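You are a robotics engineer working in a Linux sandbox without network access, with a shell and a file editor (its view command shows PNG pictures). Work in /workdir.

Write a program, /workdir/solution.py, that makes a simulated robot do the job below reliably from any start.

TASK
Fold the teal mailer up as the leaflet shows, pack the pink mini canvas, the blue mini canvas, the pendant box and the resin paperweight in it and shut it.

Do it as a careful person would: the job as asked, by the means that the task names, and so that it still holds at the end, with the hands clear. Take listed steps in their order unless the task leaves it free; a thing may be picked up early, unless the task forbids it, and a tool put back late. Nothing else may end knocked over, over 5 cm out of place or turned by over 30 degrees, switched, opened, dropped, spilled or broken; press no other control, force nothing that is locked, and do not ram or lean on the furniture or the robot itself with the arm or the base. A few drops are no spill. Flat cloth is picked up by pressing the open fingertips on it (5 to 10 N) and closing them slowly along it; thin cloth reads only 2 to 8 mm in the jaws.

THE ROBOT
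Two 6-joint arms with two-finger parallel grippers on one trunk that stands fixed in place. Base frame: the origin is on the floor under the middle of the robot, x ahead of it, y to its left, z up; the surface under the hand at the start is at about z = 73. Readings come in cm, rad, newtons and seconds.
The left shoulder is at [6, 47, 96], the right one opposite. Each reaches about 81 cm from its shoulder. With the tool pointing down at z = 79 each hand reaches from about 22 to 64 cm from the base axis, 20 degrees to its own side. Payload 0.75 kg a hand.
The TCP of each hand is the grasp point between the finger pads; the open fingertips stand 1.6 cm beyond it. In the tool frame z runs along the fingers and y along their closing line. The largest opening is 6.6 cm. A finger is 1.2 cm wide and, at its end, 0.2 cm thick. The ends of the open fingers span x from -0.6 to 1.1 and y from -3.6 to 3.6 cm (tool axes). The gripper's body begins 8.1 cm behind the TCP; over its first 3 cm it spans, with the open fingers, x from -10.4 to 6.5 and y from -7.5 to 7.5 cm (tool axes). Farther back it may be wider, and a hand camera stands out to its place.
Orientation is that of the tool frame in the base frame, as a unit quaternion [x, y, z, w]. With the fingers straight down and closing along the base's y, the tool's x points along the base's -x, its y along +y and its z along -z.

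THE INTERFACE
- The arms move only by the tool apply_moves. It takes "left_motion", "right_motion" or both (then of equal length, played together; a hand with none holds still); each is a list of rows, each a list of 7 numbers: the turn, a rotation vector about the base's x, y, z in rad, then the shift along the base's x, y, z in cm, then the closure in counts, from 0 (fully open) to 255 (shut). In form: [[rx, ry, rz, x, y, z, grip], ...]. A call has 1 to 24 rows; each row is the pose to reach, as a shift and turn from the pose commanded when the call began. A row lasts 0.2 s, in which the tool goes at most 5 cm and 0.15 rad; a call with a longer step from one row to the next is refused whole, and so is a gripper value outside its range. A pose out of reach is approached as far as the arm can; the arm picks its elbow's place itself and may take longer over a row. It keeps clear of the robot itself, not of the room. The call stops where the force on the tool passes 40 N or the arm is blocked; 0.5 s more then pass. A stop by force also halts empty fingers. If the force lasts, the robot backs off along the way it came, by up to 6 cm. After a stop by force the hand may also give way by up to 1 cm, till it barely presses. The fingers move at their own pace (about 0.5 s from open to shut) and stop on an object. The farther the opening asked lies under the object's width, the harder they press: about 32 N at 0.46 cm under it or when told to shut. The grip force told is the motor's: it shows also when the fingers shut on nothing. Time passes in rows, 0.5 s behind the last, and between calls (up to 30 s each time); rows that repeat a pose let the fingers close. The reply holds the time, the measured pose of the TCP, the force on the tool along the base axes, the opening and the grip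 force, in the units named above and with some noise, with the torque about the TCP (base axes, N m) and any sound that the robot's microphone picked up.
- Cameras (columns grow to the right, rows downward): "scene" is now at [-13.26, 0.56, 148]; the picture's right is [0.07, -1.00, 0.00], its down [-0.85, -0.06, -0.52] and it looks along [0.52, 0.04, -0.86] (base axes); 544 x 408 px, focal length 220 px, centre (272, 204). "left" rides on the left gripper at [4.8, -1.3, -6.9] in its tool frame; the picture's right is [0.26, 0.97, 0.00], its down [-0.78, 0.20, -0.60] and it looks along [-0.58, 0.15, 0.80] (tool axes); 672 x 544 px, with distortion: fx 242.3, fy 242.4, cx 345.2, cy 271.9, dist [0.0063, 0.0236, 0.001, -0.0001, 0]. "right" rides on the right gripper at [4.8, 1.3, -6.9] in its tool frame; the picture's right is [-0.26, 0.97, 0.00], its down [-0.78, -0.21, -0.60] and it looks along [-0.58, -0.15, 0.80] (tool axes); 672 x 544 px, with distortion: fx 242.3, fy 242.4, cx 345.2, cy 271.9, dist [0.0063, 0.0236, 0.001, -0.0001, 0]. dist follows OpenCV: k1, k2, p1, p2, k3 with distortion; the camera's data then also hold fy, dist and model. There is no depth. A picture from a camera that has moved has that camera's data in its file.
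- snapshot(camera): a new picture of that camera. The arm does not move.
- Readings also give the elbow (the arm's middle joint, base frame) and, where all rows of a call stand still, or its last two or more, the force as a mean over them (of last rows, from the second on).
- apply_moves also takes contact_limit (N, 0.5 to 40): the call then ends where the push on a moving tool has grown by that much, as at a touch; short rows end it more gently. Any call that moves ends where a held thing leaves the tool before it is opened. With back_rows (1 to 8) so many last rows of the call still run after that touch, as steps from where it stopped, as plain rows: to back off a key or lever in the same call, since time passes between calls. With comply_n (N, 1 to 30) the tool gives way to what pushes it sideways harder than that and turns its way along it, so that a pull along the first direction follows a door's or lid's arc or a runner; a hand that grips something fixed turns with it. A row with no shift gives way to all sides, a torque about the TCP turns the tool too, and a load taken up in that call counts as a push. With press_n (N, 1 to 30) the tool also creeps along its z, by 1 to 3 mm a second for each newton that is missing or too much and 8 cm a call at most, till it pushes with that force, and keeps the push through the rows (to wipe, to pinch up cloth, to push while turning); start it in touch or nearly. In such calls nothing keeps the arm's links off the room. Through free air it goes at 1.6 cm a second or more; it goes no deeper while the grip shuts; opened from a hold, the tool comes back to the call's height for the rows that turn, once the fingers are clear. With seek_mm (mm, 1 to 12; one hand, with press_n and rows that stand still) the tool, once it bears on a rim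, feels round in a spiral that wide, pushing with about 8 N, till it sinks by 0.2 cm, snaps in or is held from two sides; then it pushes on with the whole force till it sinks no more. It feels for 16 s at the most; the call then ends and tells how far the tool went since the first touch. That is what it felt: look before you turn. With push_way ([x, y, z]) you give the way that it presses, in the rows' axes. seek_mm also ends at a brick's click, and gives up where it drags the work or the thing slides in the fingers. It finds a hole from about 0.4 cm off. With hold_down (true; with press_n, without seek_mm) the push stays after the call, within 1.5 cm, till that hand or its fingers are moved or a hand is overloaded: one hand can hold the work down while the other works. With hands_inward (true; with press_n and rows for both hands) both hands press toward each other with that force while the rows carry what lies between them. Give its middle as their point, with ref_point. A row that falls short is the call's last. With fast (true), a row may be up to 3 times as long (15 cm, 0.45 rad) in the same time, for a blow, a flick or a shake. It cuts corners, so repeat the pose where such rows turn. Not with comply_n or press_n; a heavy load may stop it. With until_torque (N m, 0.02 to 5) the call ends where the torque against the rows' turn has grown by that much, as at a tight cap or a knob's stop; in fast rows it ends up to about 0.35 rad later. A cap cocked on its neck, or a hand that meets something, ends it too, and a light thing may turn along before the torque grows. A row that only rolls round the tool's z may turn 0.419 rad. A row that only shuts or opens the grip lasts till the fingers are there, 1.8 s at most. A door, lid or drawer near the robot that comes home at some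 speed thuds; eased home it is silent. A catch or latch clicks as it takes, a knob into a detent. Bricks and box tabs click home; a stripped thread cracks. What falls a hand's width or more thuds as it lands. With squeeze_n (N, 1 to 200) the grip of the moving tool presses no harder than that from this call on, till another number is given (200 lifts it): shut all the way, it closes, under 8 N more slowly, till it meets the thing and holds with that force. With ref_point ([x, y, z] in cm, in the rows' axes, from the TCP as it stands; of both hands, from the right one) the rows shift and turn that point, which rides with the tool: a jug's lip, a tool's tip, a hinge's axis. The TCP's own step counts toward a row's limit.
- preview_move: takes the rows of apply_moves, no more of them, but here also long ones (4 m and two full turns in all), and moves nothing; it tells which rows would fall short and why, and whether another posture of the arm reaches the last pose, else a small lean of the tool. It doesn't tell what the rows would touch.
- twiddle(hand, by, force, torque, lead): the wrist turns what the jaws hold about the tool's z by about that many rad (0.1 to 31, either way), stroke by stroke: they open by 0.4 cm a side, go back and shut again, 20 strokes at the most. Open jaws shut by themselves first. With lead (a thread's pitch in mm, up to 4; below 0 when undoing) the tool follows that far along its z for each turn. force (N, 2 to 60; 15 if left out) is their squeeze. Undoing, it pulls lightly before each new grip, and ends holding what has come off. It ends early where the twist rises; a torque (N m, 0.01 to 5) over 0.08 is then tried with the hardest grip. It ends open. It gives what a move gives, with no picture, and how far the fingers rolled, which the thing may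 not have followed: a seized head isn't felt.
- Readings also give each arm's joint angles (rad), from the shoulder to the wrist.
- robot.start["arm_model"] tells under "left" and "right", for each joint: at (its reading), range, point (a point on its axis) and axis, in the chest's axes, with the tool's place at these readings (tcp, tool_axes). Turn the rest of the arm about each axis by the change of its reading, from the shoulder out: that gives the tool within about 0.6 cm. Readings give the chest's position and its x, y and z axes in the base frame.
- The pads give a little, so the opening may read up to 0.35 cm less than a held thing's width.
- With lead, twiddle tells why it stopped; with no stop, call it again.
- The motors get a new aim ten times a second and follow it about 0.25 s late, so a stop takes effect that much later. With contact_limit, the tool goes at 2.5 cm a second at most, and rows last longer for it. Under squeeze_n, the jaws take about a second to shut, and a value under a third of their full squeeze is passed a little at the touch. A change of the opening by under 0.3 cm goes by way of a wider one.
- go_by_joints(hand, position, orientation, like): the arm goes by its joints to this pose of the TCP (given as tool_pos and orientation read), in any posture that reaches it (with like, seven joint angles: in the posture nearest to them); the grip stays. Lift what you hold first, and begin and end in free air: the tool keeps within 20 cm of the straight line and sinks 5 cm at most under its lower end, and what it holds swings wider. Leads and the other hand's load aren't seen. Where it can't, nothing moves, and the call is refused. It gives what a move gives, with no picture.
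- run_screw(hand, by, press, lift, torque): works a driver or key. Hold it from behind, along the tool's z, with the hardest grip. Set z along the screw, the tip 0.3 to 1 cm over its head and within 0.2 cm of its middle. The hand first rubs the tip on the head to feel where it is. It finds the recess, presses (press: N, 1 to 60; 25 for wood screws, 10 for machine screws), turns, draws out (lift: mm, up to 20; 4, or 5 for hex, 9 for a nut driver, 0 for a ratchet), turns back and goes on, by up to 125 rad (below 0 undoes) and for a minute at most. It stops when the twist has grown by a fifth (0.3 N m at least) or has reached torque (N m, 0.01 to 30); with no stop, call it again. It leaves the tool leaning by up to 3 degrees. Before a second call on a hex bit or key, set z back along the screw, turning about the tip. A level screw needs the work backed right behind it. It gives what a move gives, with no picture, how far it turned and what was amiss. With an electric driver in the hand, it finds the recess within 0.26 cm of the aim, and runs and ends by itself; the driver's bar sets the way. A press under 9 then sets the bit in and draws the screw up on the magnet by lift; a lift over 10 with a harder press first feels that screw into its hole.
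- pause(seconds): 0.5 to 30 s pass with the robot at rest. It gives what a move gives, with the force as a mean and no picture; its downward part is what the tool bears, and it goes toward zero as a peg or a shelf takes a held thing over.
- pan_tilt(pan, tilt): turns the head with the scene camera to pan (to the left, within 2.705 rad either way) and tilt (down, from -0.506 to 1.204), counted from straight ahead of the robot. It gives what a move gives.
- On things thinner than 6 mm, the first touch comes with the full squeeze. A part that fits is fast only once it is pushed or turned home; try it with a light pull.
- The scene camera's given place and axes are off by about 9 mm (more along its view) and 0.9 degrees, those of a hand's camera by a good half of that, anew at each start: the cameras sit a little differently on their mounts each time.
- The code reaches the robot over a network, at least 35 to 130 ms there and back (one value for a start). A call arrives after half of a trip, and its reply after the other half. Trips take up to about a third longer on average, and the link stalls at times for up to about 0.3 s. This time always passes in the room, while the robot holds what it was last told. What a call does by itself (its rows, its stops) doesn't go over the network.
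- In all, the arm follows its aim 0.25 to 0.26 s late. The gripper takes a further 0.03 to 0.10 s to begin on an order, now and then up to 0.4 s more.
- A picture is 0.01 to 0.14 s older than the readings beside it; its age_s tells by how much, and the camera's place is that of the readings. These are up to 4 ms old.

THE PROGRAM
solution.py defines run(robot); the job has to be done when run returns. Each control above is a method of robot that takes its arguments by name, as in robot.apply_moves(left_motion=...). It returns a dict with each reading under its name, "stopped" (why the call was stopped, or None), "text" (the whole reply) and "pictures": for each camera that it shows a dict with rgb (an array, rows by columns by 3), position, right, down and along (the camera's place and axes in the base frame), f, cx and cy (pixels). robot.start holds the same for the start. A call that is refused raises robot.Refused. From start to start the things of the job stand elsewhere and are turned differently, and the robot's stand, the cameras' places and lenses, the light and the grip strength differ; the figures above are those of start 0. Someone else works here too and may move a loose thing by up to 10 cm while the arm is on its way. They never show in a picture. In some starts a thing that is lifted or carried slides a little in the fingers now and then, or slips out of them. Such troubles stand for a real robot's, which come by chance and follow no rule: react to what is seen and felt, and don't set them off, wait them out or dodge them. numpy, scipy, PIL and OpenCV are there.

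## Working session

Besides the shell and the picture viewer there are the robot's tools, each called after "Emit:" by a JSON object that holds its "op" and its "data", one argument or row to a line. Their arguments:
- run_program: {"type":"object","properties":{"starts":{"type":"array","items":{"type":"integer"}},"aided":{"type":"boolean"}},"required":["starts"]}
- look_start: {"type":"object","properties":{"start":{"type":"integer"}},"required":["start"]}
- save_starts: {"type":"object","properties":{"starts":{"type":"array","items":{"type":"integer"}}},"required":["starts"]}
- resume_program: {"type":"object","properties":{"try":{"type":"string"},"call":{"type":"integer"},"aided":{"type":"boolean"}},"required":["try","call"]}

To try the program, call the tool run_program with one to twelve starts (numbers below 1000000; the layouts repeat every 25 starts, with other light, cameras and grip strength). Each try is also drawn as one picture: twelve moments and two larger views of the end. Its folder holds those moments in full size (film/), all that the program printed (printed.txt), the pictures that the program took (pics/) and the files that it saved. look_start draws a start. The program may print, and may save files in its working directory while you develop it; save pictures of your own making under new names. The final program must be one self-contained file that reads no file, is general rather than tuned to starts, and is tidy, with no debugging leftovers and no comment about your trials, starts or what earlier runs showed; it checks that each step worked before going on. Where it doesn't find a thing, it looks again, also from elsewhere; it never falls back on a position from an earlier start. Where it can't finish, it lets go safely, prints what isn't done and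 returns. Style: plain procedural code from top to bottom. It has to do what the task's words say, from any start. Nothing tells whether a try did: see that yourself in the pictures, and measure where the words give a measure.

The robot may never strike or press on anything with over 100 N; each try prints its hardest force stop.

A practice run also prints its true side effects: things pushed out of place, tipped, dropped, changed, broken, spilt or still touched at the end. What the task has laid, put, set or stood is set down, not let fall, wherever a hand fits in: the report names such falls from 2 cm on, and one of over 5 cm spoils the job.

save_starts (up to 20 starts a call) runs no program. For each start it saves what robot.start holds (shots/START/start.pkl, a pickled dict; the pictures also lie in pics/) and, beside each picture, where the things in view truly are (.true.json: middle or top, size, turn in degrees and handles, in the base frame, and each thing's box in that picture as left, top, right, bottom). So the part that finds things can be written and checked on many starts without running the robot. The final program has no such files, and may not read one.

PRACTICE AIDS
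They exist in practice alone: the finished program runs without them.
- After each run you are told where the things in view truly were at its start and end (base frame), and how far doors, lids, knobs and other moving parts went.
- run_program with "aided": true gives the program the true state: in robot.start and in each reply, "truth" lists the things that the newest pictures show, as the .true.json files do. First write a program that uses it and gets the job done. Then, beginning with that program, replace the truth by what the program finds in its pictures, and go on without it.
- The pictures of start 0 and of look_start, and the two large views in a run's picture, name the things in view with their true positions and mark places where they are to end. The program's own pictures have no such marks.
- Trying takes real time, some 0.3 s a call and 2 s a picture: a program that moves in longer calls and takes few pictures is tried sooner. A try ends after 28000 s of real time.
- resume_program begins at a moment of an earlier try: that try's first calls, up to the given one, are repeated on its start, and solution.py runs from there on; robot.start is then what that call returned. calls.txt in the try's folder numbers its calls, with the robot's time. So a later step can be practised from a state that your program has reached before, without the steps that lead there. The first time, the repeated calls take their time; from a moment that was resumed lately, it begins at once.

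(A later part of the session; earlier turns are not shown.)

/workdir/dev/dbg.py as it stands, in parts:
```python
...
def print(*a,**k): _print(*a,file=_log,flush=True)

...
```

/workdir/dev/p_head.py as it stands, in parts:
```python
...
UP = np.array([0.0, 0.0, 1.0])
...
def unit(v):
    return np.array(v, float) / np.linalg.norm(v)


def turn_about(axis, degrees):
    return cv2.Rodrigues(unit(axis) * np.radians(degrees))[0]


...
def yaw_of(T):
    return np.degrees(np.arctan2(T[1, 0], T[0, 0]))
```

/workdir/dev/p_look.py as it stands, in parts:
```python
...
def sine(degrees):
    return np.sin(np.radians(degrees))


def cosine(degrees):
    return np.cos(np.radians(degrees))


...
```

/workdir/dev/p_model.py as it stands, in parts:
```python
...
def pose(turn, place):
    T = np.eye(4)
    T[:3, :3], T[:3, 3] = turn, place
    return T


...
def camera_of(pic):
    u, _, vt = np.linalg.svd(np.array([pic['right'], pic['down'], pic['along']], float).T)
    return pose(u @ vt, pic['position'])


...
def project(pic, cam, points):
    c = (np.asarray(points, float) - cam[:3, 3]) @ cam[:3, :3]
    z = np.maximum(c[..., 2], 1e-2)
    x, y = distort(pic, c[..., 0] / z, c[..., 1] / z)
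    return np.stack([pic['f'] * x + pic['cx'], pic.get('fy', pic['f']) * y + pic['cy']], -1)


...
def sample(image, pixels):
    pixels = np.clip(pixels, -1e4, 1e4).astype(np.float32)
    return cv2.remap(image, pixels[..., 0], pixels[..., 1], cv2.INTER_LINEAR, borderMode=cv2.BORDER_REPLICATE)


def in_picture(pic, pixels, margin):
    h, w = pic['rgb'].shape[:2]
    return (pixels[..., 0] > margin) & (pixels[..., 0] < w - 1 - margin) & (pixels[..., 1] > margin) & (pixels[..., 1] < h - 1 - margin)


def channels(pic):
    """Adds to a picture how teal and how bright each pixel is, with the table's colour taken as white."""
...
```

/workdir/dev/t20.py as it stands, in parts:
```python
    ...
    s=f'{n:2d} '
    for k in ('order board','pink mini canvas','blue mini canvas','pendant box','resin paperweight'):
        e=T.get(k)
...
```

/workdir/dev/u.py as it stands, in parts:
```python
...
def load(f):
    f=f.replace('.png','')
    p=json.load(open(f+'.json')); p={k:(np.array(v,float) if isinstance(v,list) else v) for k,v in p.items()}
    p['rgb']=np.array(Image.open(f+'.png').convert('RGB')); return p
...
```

View /workdir/dev/m.png

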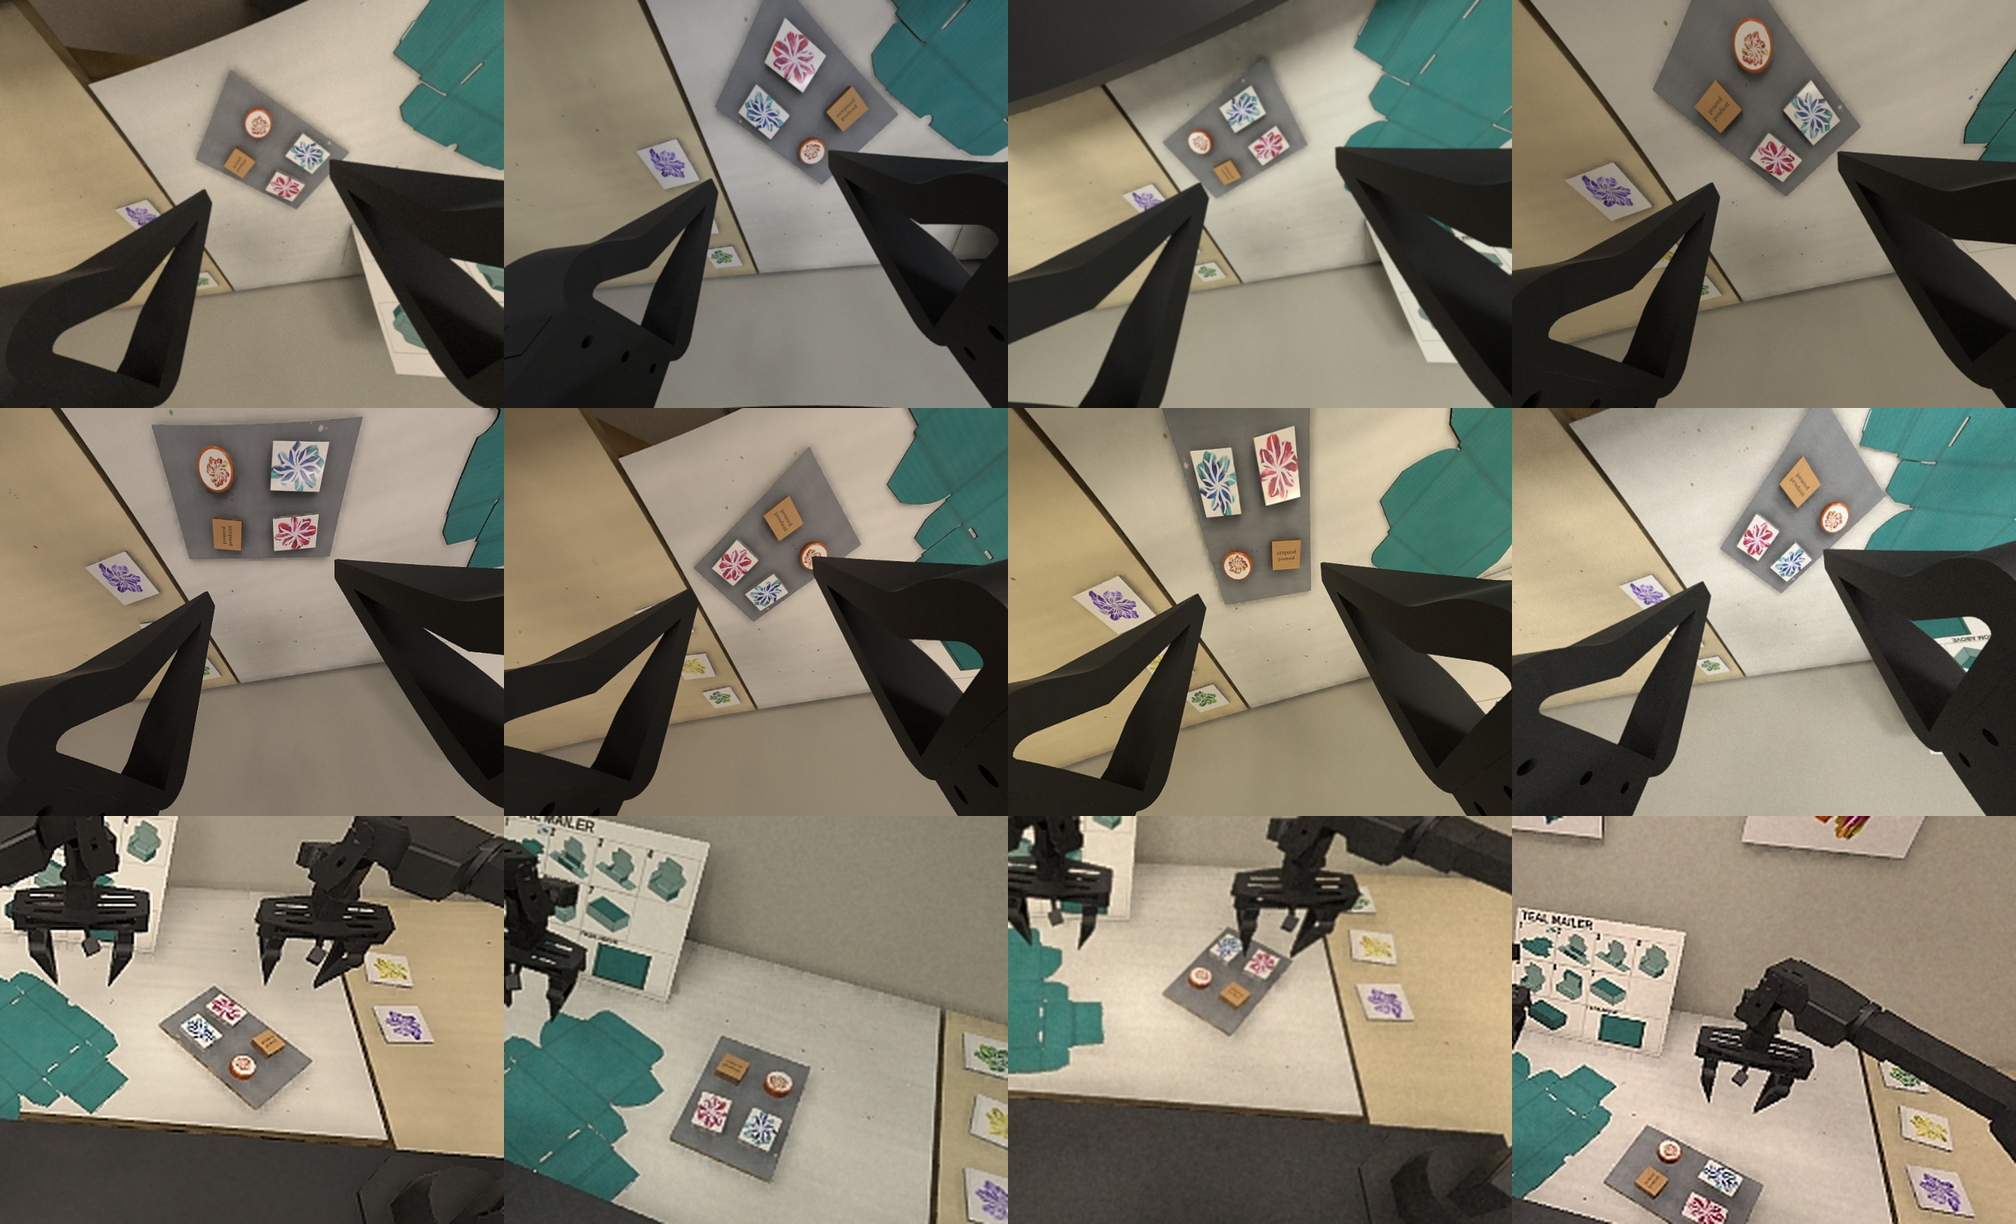

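```bash
cd /workdir/dev; cat > p_item.py <<'E'


# ---------------------------------------------------------------- finding the things to pack
# name -> width, length, height
THINGS = {'pink canvas': (5, 7, 1.6), 'blue canvas': (5, 7, 1.6), 'pendant box': (4.6, 4.6, 1.8), 'paperweight': (4.8, 4.8, 1.8)}
BOARD = 1.1


def colour_of(name, pic):
    """How well each pixel has the colour that marks a thing, from 0 to 1."""
    white = channels(pic)['white']
    r, g, b = np.moveaxis(white / (white.sum(2, keepdims=True) + 0.15), 2, 0)
    lit = np.clip((white.max(2) - 0.2) * 8, 0, 1)

    def above(value, low, span):
        return np.clip((value - low) / span, 0, 1)

    if name == 'pink canvas':
        return lit * above(r - g, 0.04, 0.1) * above(b - g + 0.12 * (r - g), -0.01, 0.03)
    if name == 'blue canvas':
        return lit * above(b - r, 0.03, 0.08) * above(b - g - 0.12 * (g - r), 0.0, 0.04)
    redness = (r - g) / np.maximum(r - b, 0.05)
    if name == 'pendant box':
        return lit * above(r - b, 0.16, 0.06) * above(redness, 0.38, 0.06) * above(-redness, -0.66, 0.06)
    return lit * above(r - b, 0.12, 0.15) * above(redness, 0.63, 0.06) * above(-redness, -0.98, 0.1)


def spot_thing(name, pic, cam, centre, span, top):
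    """The middle of the place that has most of a thing's colour, within a span of a centre, and how much it has."""
    offs = np.arange(-span, span + 0.01, 0.25)
    grid = np.stack(np.broadcast_arrays(centre[0] + offs[:, None], centre[1] + offs, top), -1)
    uv = project(pic, cam, grid)
    marks = sample(colour_of(name, pic).astype(np.float32), uv) * in_picture(pic, uv, 2)
    disc = cv2.getStructuringElement(cv2.MORPH_ELLIPSE, (25, 25)).astype(np.float32)
    ring = np.pad(disc, 10) - 0.7 * (cv2.getStructuringElement(cv2.MORPH_ELLIPSE, (45, 45)) - cv2.dilate(np.pad(disc, 10), np.ones((7, 7))))
    score = cv2.GaussianBlur(cv2.filter2D(marks.astype(np.float32), -1, ring / disc.sum()), (0, 0), 2)
    return grid[np.unravel_index(score.argmax(), score.shape)], score.max()


def rim_of(name):
    """Points round a thing's top face, and their outward normals."""
    width, length, _ = THINGS[name]
    if name == 'paperweight':
        normals = np.array([(cosine(a), sine(a), 0) for a in range(0, 360, 8)])
        return normals * width / 2, normals
    along = np.linspace(-0.44, 0.44, 12)
    points = [(s * width / 2, f * length, 0) for s in (-1, 1) for f in along] + [(f * width, s * length / 2, 0) for s in (-1, 1) for f in along]
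    return np.array(points), np.repeat([(-1, 0, 0), (1, 0, 0), (0, -1, 0), (0, 1, 0)], 12, 0).astype(float)


def fit_thing(name, pic, cam, near):
    """The pose of a thing's top face that best matches the edges in a picture, and how well it does (0 to 1)."""
    points, normals = rim_of(name)
    white = channels(pic)['white']
    sight = unit(near - cam[:3, 3])

    def score(trials, reach):
        c, s = np.cos(trials[:, 3:4]), np.sin(trials[:, 3:4])

        def seen(rim):
            world = np.stack([c * rim[:, 0] - s * rim[:, 1], s * rim[:, 0] + c * rim[:, 1], 0 * c + rim[:, 2]], -1)
            return sample(white, project(pic, cam, world + (near + trials[:, :3] * (1, 1, 0) + trials[:, 2:3] * sight / sight[2])[:, None]))

        inner, outer = seen(points - reach * normals), seen(points + reach * normals)
        step = inner.min(2) - outer.max(2) if 'canvas' in name else np.abs(inner - outer).max(2)
        return np.clip(step / 0.15, -0.3, 1).mean(1) - 0.04 * np.sum(trials[:, :2] ** 2, 1) - 0.02 * trials[:, 2] ** 2

    def grid(*axes):
        return np.array(np.meshgrid(*axes)).reshape(4, -1).T

    turns = [0] if name == 'paperweight' else np.radians(np.arange(0, 90 if name == 'pendant box' else 180, 6))
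    trials = grid(*[np.arange(-1.2, 1.21, 0.3)] * 2, [-1, 0, 1], turns)
    best = trials[score(trials, 0.25).argmax()]
    for size, reach in ((0.12, 0.16), (0.06, 0.1), (0.04, 0.08)):
        steps = np.arange(-2, 3) * size
        trials = best + grid(steps, steps, 3 * steps, steps / 4 * (len(turns) > 1))
        scores = score(trials, reach)
        best = trials[scores >= scores.max() - 0.01].mean(0)
    return pose(turn_about(UP, np.degrees(best[3])), near + best[:3] * (1, 1, 0) + best[2] * sight / sight[2]), scores.max()
E
cat > t26.py <<'E'
exec(open('/workdir/dev/off.py').read()); exec(open('/workdir/dev/p_item.py').read())
import glob,json,time
TN={'pink canvas':'pink mini canvas','blue canvas':'blue mini canvas','pendant box':'pendant box','paperweight':'resin paperweight'}
for n in range(25):
    st=pickle.load(open(f'/workdir/shots/{n}/start.pkl','rb')); row=f'{n:2d}'
    for c in ('scene','right'):
        pic=st['pictures'][c]; d=json.load(open(glob.glob(f'/workdir/shots/{n}/pics/*{c}.true.json')[0])); d=d if isinstance(d,list) else d.get('things',d); T={e['name']:e for e in d}
        row+=' ||'
        for name in THINGS:
            p,sc=spot_thing(name,pic,camera_of(pic),(45,-8),28,75.7); e=T.get(TN[name])
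            row+=f' {sc:.2f}/'+('--- ' if e is None else f"{np.linalg.norm(p[:2]-e['centre'][:2]):4.1f}")
            if c=='right' and e is not None:
                F,q=fit_thing(name,pic,camera_of(pic),p); per={'paperweight':1,'pendant box':90}.get(name,180)
                row+=f"[{q:.2f} {(yaw_of(F)-e['yaw']+per/2)%per-per/2:3.0f} z{F[2,3]-e['foot_top_z'][1]:4.1f}]"
    print(row)
E
time python3 t26.py
```

```text
 0 || 0.19/ 1.8 0.42/ 1.7 0.01/ 9.2 0.06/ 1.4 || 0.31/ 0.7[0.78   1 z 0.2] 0.32/ 0.3[0.83  -1 z 0.4] 0.16/ 0.4[0.89   1 z-0.2] 0.04/ 0.9[0.91   0 z-0.6]
 1 || 0.28/ 2.2 0.29/ 2.2 0.18/ 0.9 0.09/ 0.3 || 0.36/ 1.1[0.84   1 z 0.0] 0.32/ 1.1[0.65   1 z-0.4] 0.20/ 1.3[0.98   1 z-0.6] 0.06/ 1.8[0.65   0 z-1.0]
 2 || 0.08/ 1.3 0.42/ 3.0 0.06/ 1.3 0.08/ 3.2 || 0.28/ 1.5[0.98  -2 z-0.2] 0.31/ 1.8[0.89  -2 z-0.3] 0.16/ 1.5[0.99  -2 z-0.2] 0.06/ 1.5[0.88   0 z-0.2]
 3 || 0.18/ 1.3 0.25/ 1.4 0.17/ 1.7 0.09/ 3.3 || 0.38/ 0.5[0.93   1 z-0.0] 0.37/ 1.0[0.87   1 z-0.1] 0.17/35.8[0.26 -44 z 0.2] 0.05/ 1.3[0.83   0 z-0.6]
 4 || 0.25/ 0.4 0.50/ 0.3 0.10/ 1.0 0.05/ 2.2 || 0.26/ 1.3[0.68   3 z 1.2] 0.42/ 0.6[0.77   2 z 0.8] 0.01/ 1.3[0.75   3 z 0.3] 0.05/ 2.1[0.73   0 z 0.6]
 5 || 0.13/ 3.4 0.51/ 3.3 0.05/20.6 0.02/ 0.8 || 0.31/ 3.8[0.63  -2 z-1.2] 0.32/ 3.7[0.63  -2 z-1.3] 0.17/25.3[0.36   2 z-0.1] 0.05/ 3.9[0.85   0 z-0.3]
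 6 || 0.24/ 1.4 0.21/ 1.0 0.18/ 1.8 0.06/ 3.0 || 0.37/ 1.7[0.92   2 z 0.7] 0.28/ 1.7[0.92   1 z-0.2] 0.25/ 1.9[1.00   1 z-0.1] 0.05/ 2.1[0.99   0 z-0.6]
 7 || 0.24/ 0.9 0.22/ 1.1 0.19/ 1.4 0.08/ 2.8 || 0.00/40.5[-0.04   3 z 0.5] 0.43/32.5[-0.05 -81 z 0.2] 0.00/54.4[0.00  -2 z-0.2] 0.00/48.7[0.00   0 z-0.2]
 8 || 0.17/ 0.7 0.40/ 0.4 0.14/21.4 0.03/ 2.8 || 0.30/ 1.6[0.51   2 z-0.3] 0.24/ 1.4[0.62   1 z-0.0] 0.27/ 1.2[0.71   2 z-0.5] 0.05/ 1.9[0.72   0 z 0.4]
 9 || 0.19/ 1.6 0.24/ 2.1 0.12/ 1.8 0.09/ 3.6 || 0.36/ 1.2[0.96   0 z-0.1] 0.37/ 1.0[0.86   1 z 0.4] 0.09/ 1.0[0.88   2 z-0.2] 0.08/ 0.5[0.91   0 z-0.5]
10 || 0.29/ 0.5 0.48/ 0.5 0.13/ 0.3 0.07/ 1.6 || 0.24/ 1.1[0.53  -1 z 1.2] 0.48/ 1.0[0.27  -1 z 1.5] 0.05/ 0.9[0.61  -0 z 0.3] 0.08/ 0.9[0.48   0 z 0.0]
11 || 0.12/ 0.6 0.39/ 0.4 0.02/ 0.4 0.06/ 1.9 || 0.37/ 1.3[0.94   1 z 0.2] 0.26/ 1.1[0.94   1 z 0.3] 0.22/ 0.8[1.00   1 z-0.3] 0.05/ 0.7[1.00   0 z-0.3]
12 || 0.05/ 0.6 0.19/ 0.7 0.01/ 0.4 0.00/ 3.3 || 0.28/ 3.8[0.60  -2 z 0.9] 0.30/ 3.9[0.62  -2 z 1.2] 0.20/ 4.2[0.51  -1 z-0.1] 0.12/ 4.2[0.42   0 z 0.2]
13 || 0.14/ 3.9 0.53/ 3.9 0.00/ 2.1 0.03/ 0.5 || 0.37/ 1.9[0.74  -5 z 1.6] 0.38/ 2.3[0.64  -4 z 1.5] 0.22/ 1.3[0.92  -4 z 0.3] 0.04/ 1.7[0.88   0 z-0.2]
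14 || 0.33/ 1.3 0.51/ 1.5 0.04/ 0.9 0.07/ 0.5 || 0.32/ 1.6[0.96   0 z 0.4] 0.29/ 1.6[0.83  -0 z 1.0] 0.08/ 1.5[0.98   1 z-0.2] 0.05/ 1.3[0.96   0 z-0.3]
15 || 0.08/ 1.4 0.39/ 1.9 0.02/ 1.7 0.01/ 2.7 || 0.28/ 2.6[0.90   1 z-0.7] 0.37/ 3.2[0.76  -0 z-0.8] 0.02/ 5.5[0.60   9 z-0.7] 0.03/ 3.6[0.94   0 z-0.4]
16 || 0.06/ 1.5 0.30/ 1.1 0.02/ 1.2 0.04/ 3.9 || 0.30/ 1.2[0.86   2 z 0.9] 0.38/ 1.7[0.77   1 z 1.3] 0.20/ 1.4[0.69   3 z 0.5] 0.07/ 0.7[0.61   0 z-0.3]
17 || 0.29/ 2.3 0.44/ 2.0 0.15/ 2.3 0.04/ 2.9 || 0.24/ 3.8[0.53  -6 z-1.2] 0.42/ 3.0[0.56  -6 z-0.9] 0.03/ 5.8[0.53  -5 z-0.4] 0.04/ 5.7[0.77   0 z-0.2]
18 || 0.19/ 2.4 0.36/ 2.9 0.06/ 3.1 0.02/ 4.5 || 0.36/ 1.5[0.93   0 z 0.7] 0.38/ 1.2[0.82   1 z 1.1] 0.09/24.7[0.25  34 z-0.1] 0.05/ 1.3[0.71   0 z-0.2]
19 || 0.12/ 2.3 0.30/ 2.9 0.05/ 2.6 0.03/ 1.0 || 0.28/ 1.0[0.77   0 z 0.2] 0.43/ 1.3[0.54  -0 z 0.1] 0.03/36.1[0.24 -22 z-0.0] 0.05/ 2.2[0.60   0 z-0.1]
20 || 0.23/ 1.7 0.53/ 1.7 0.05/ 1.6 0.04/ 2.3 || 0.24/ 3.3[0.62  -1 z-0.9] 0.41/ 2.5[0.60  -0 z-0.5] 0.06/ 3.4[0.64   0 z-1.2] 0.03/ 3.9[0.80   0 z-0.4]
21 || 0.22/ 0.4 0.27/ 0.4 0.19/ 0.7 0.07/ 1.6 || 0.28/ 3.8[0.95   4 z-0.7] 0.31/ 4.0[0.92   4 z 0.0] 0.19/ 2.9[0.99   5 z-0.3] 0.04/ 2.9[0.94   0 z-0.2]
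22 || 0.14/ 2.1 0.38/ 2.1 0.13/ 2.4 0.04/ 2.7 || 0.31/ 0.7[0.73  -4 z 0.7] 0.33/ 0.8[0.73  -4 z 0.7] 0.24/ 0.6[0.56  -4 z-0.1] 0.04/ 2.2[0.67   0 z-0.3]
23 || 0.10/ 1.1 0.43/ 0.9 0.07/ 1.0 0.06/ 1.4 || 0.00/37.4[0.20 -42 z-0.1] 0.00/36.1[0.20 -35 z-0.1] 0.00/47.9[0.22 -32 z 0.0] 0.00/47.0[0.07   0 z 0.1]
24 || 0.31/ 1.7 0.39/ 1.6 0.19/ 2.5 0.02/ 3.6 || 0.37/ 0.8[0.97  -0 z 0.3] 0.34/ 0.9[0.87  -1 z-0.0] 0.27/ 0.9[0.98  -1 z-0.1] 0.04/ 1.8[0.76   0 z 0.5]
real	0m10.612s
user	0m9.489s
sys	0m1.095s
```

```bash
cd /workdir; ls; ls dev; wc -l dev/p_*.py dev/dbg.py
```

```text
__pycache__
dev
pics
runs
shots
solution.py
start0
all.png
bak1
dbg.py
e1.py
e10.py
e11.py
e2.py
e3.py
e4.py
e5.py
e6.py
e7.py
e8.py
e9.py
f1.py
f2.py
f3.py
f4.py
f5.py
f6.py
f7.py
f8.py
f9.py
g1.py
g2.py
h1.py
hs.py
i1.py
i2.py
i3.py
j1.py
j10.py
j11.py
j12.py
j13.py
j14.py
j15.py
j2.py
j3.py
j4.py
j5.py
j6.py
j7.py
j8.py
j9.py
k1.py
k2.py
k3.py
k4.py
k5.py
k6.py
k7.py
k8.py
last.sh
lk.py
m.png
m0.png
mk.sh
mont.py
off.py
old_ops1.py
p_arm.py
p_finger.py
p_head.py
p_item.py
p_look.py
p_model.py
p_move.py
p_ops.py
p_see.py
p_side.py
parts.py
post.pkl
r1.py
r2.py
summ.py
t1.py
t10.py
t11.py
t12.py
t13.py
t14.py
t15.py
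t16.py
t17.py
t18.py
t19.py
t2.py
t20.py
t21.py
t22.py
t23.py
t24.py
t25.py
t26.py
t3.py
t4.py
t5.py
t6.py
t7.py
t8.py
t9.py
top.py
u.py
v.py
x0.py
   73 dev/p_arm.py
   63 dev/p_finger.py
   32 dev/p_head.py
   79 dev/p_item.py
  118 dev/p_look.py
  232 dev/p_model.py
  134 dev/p_move.py
  311 dev/p_ops.py
   66 dev/p_see.py
   82 dev/p_side.py
   67 dev/dbg.py
 1257 total
```

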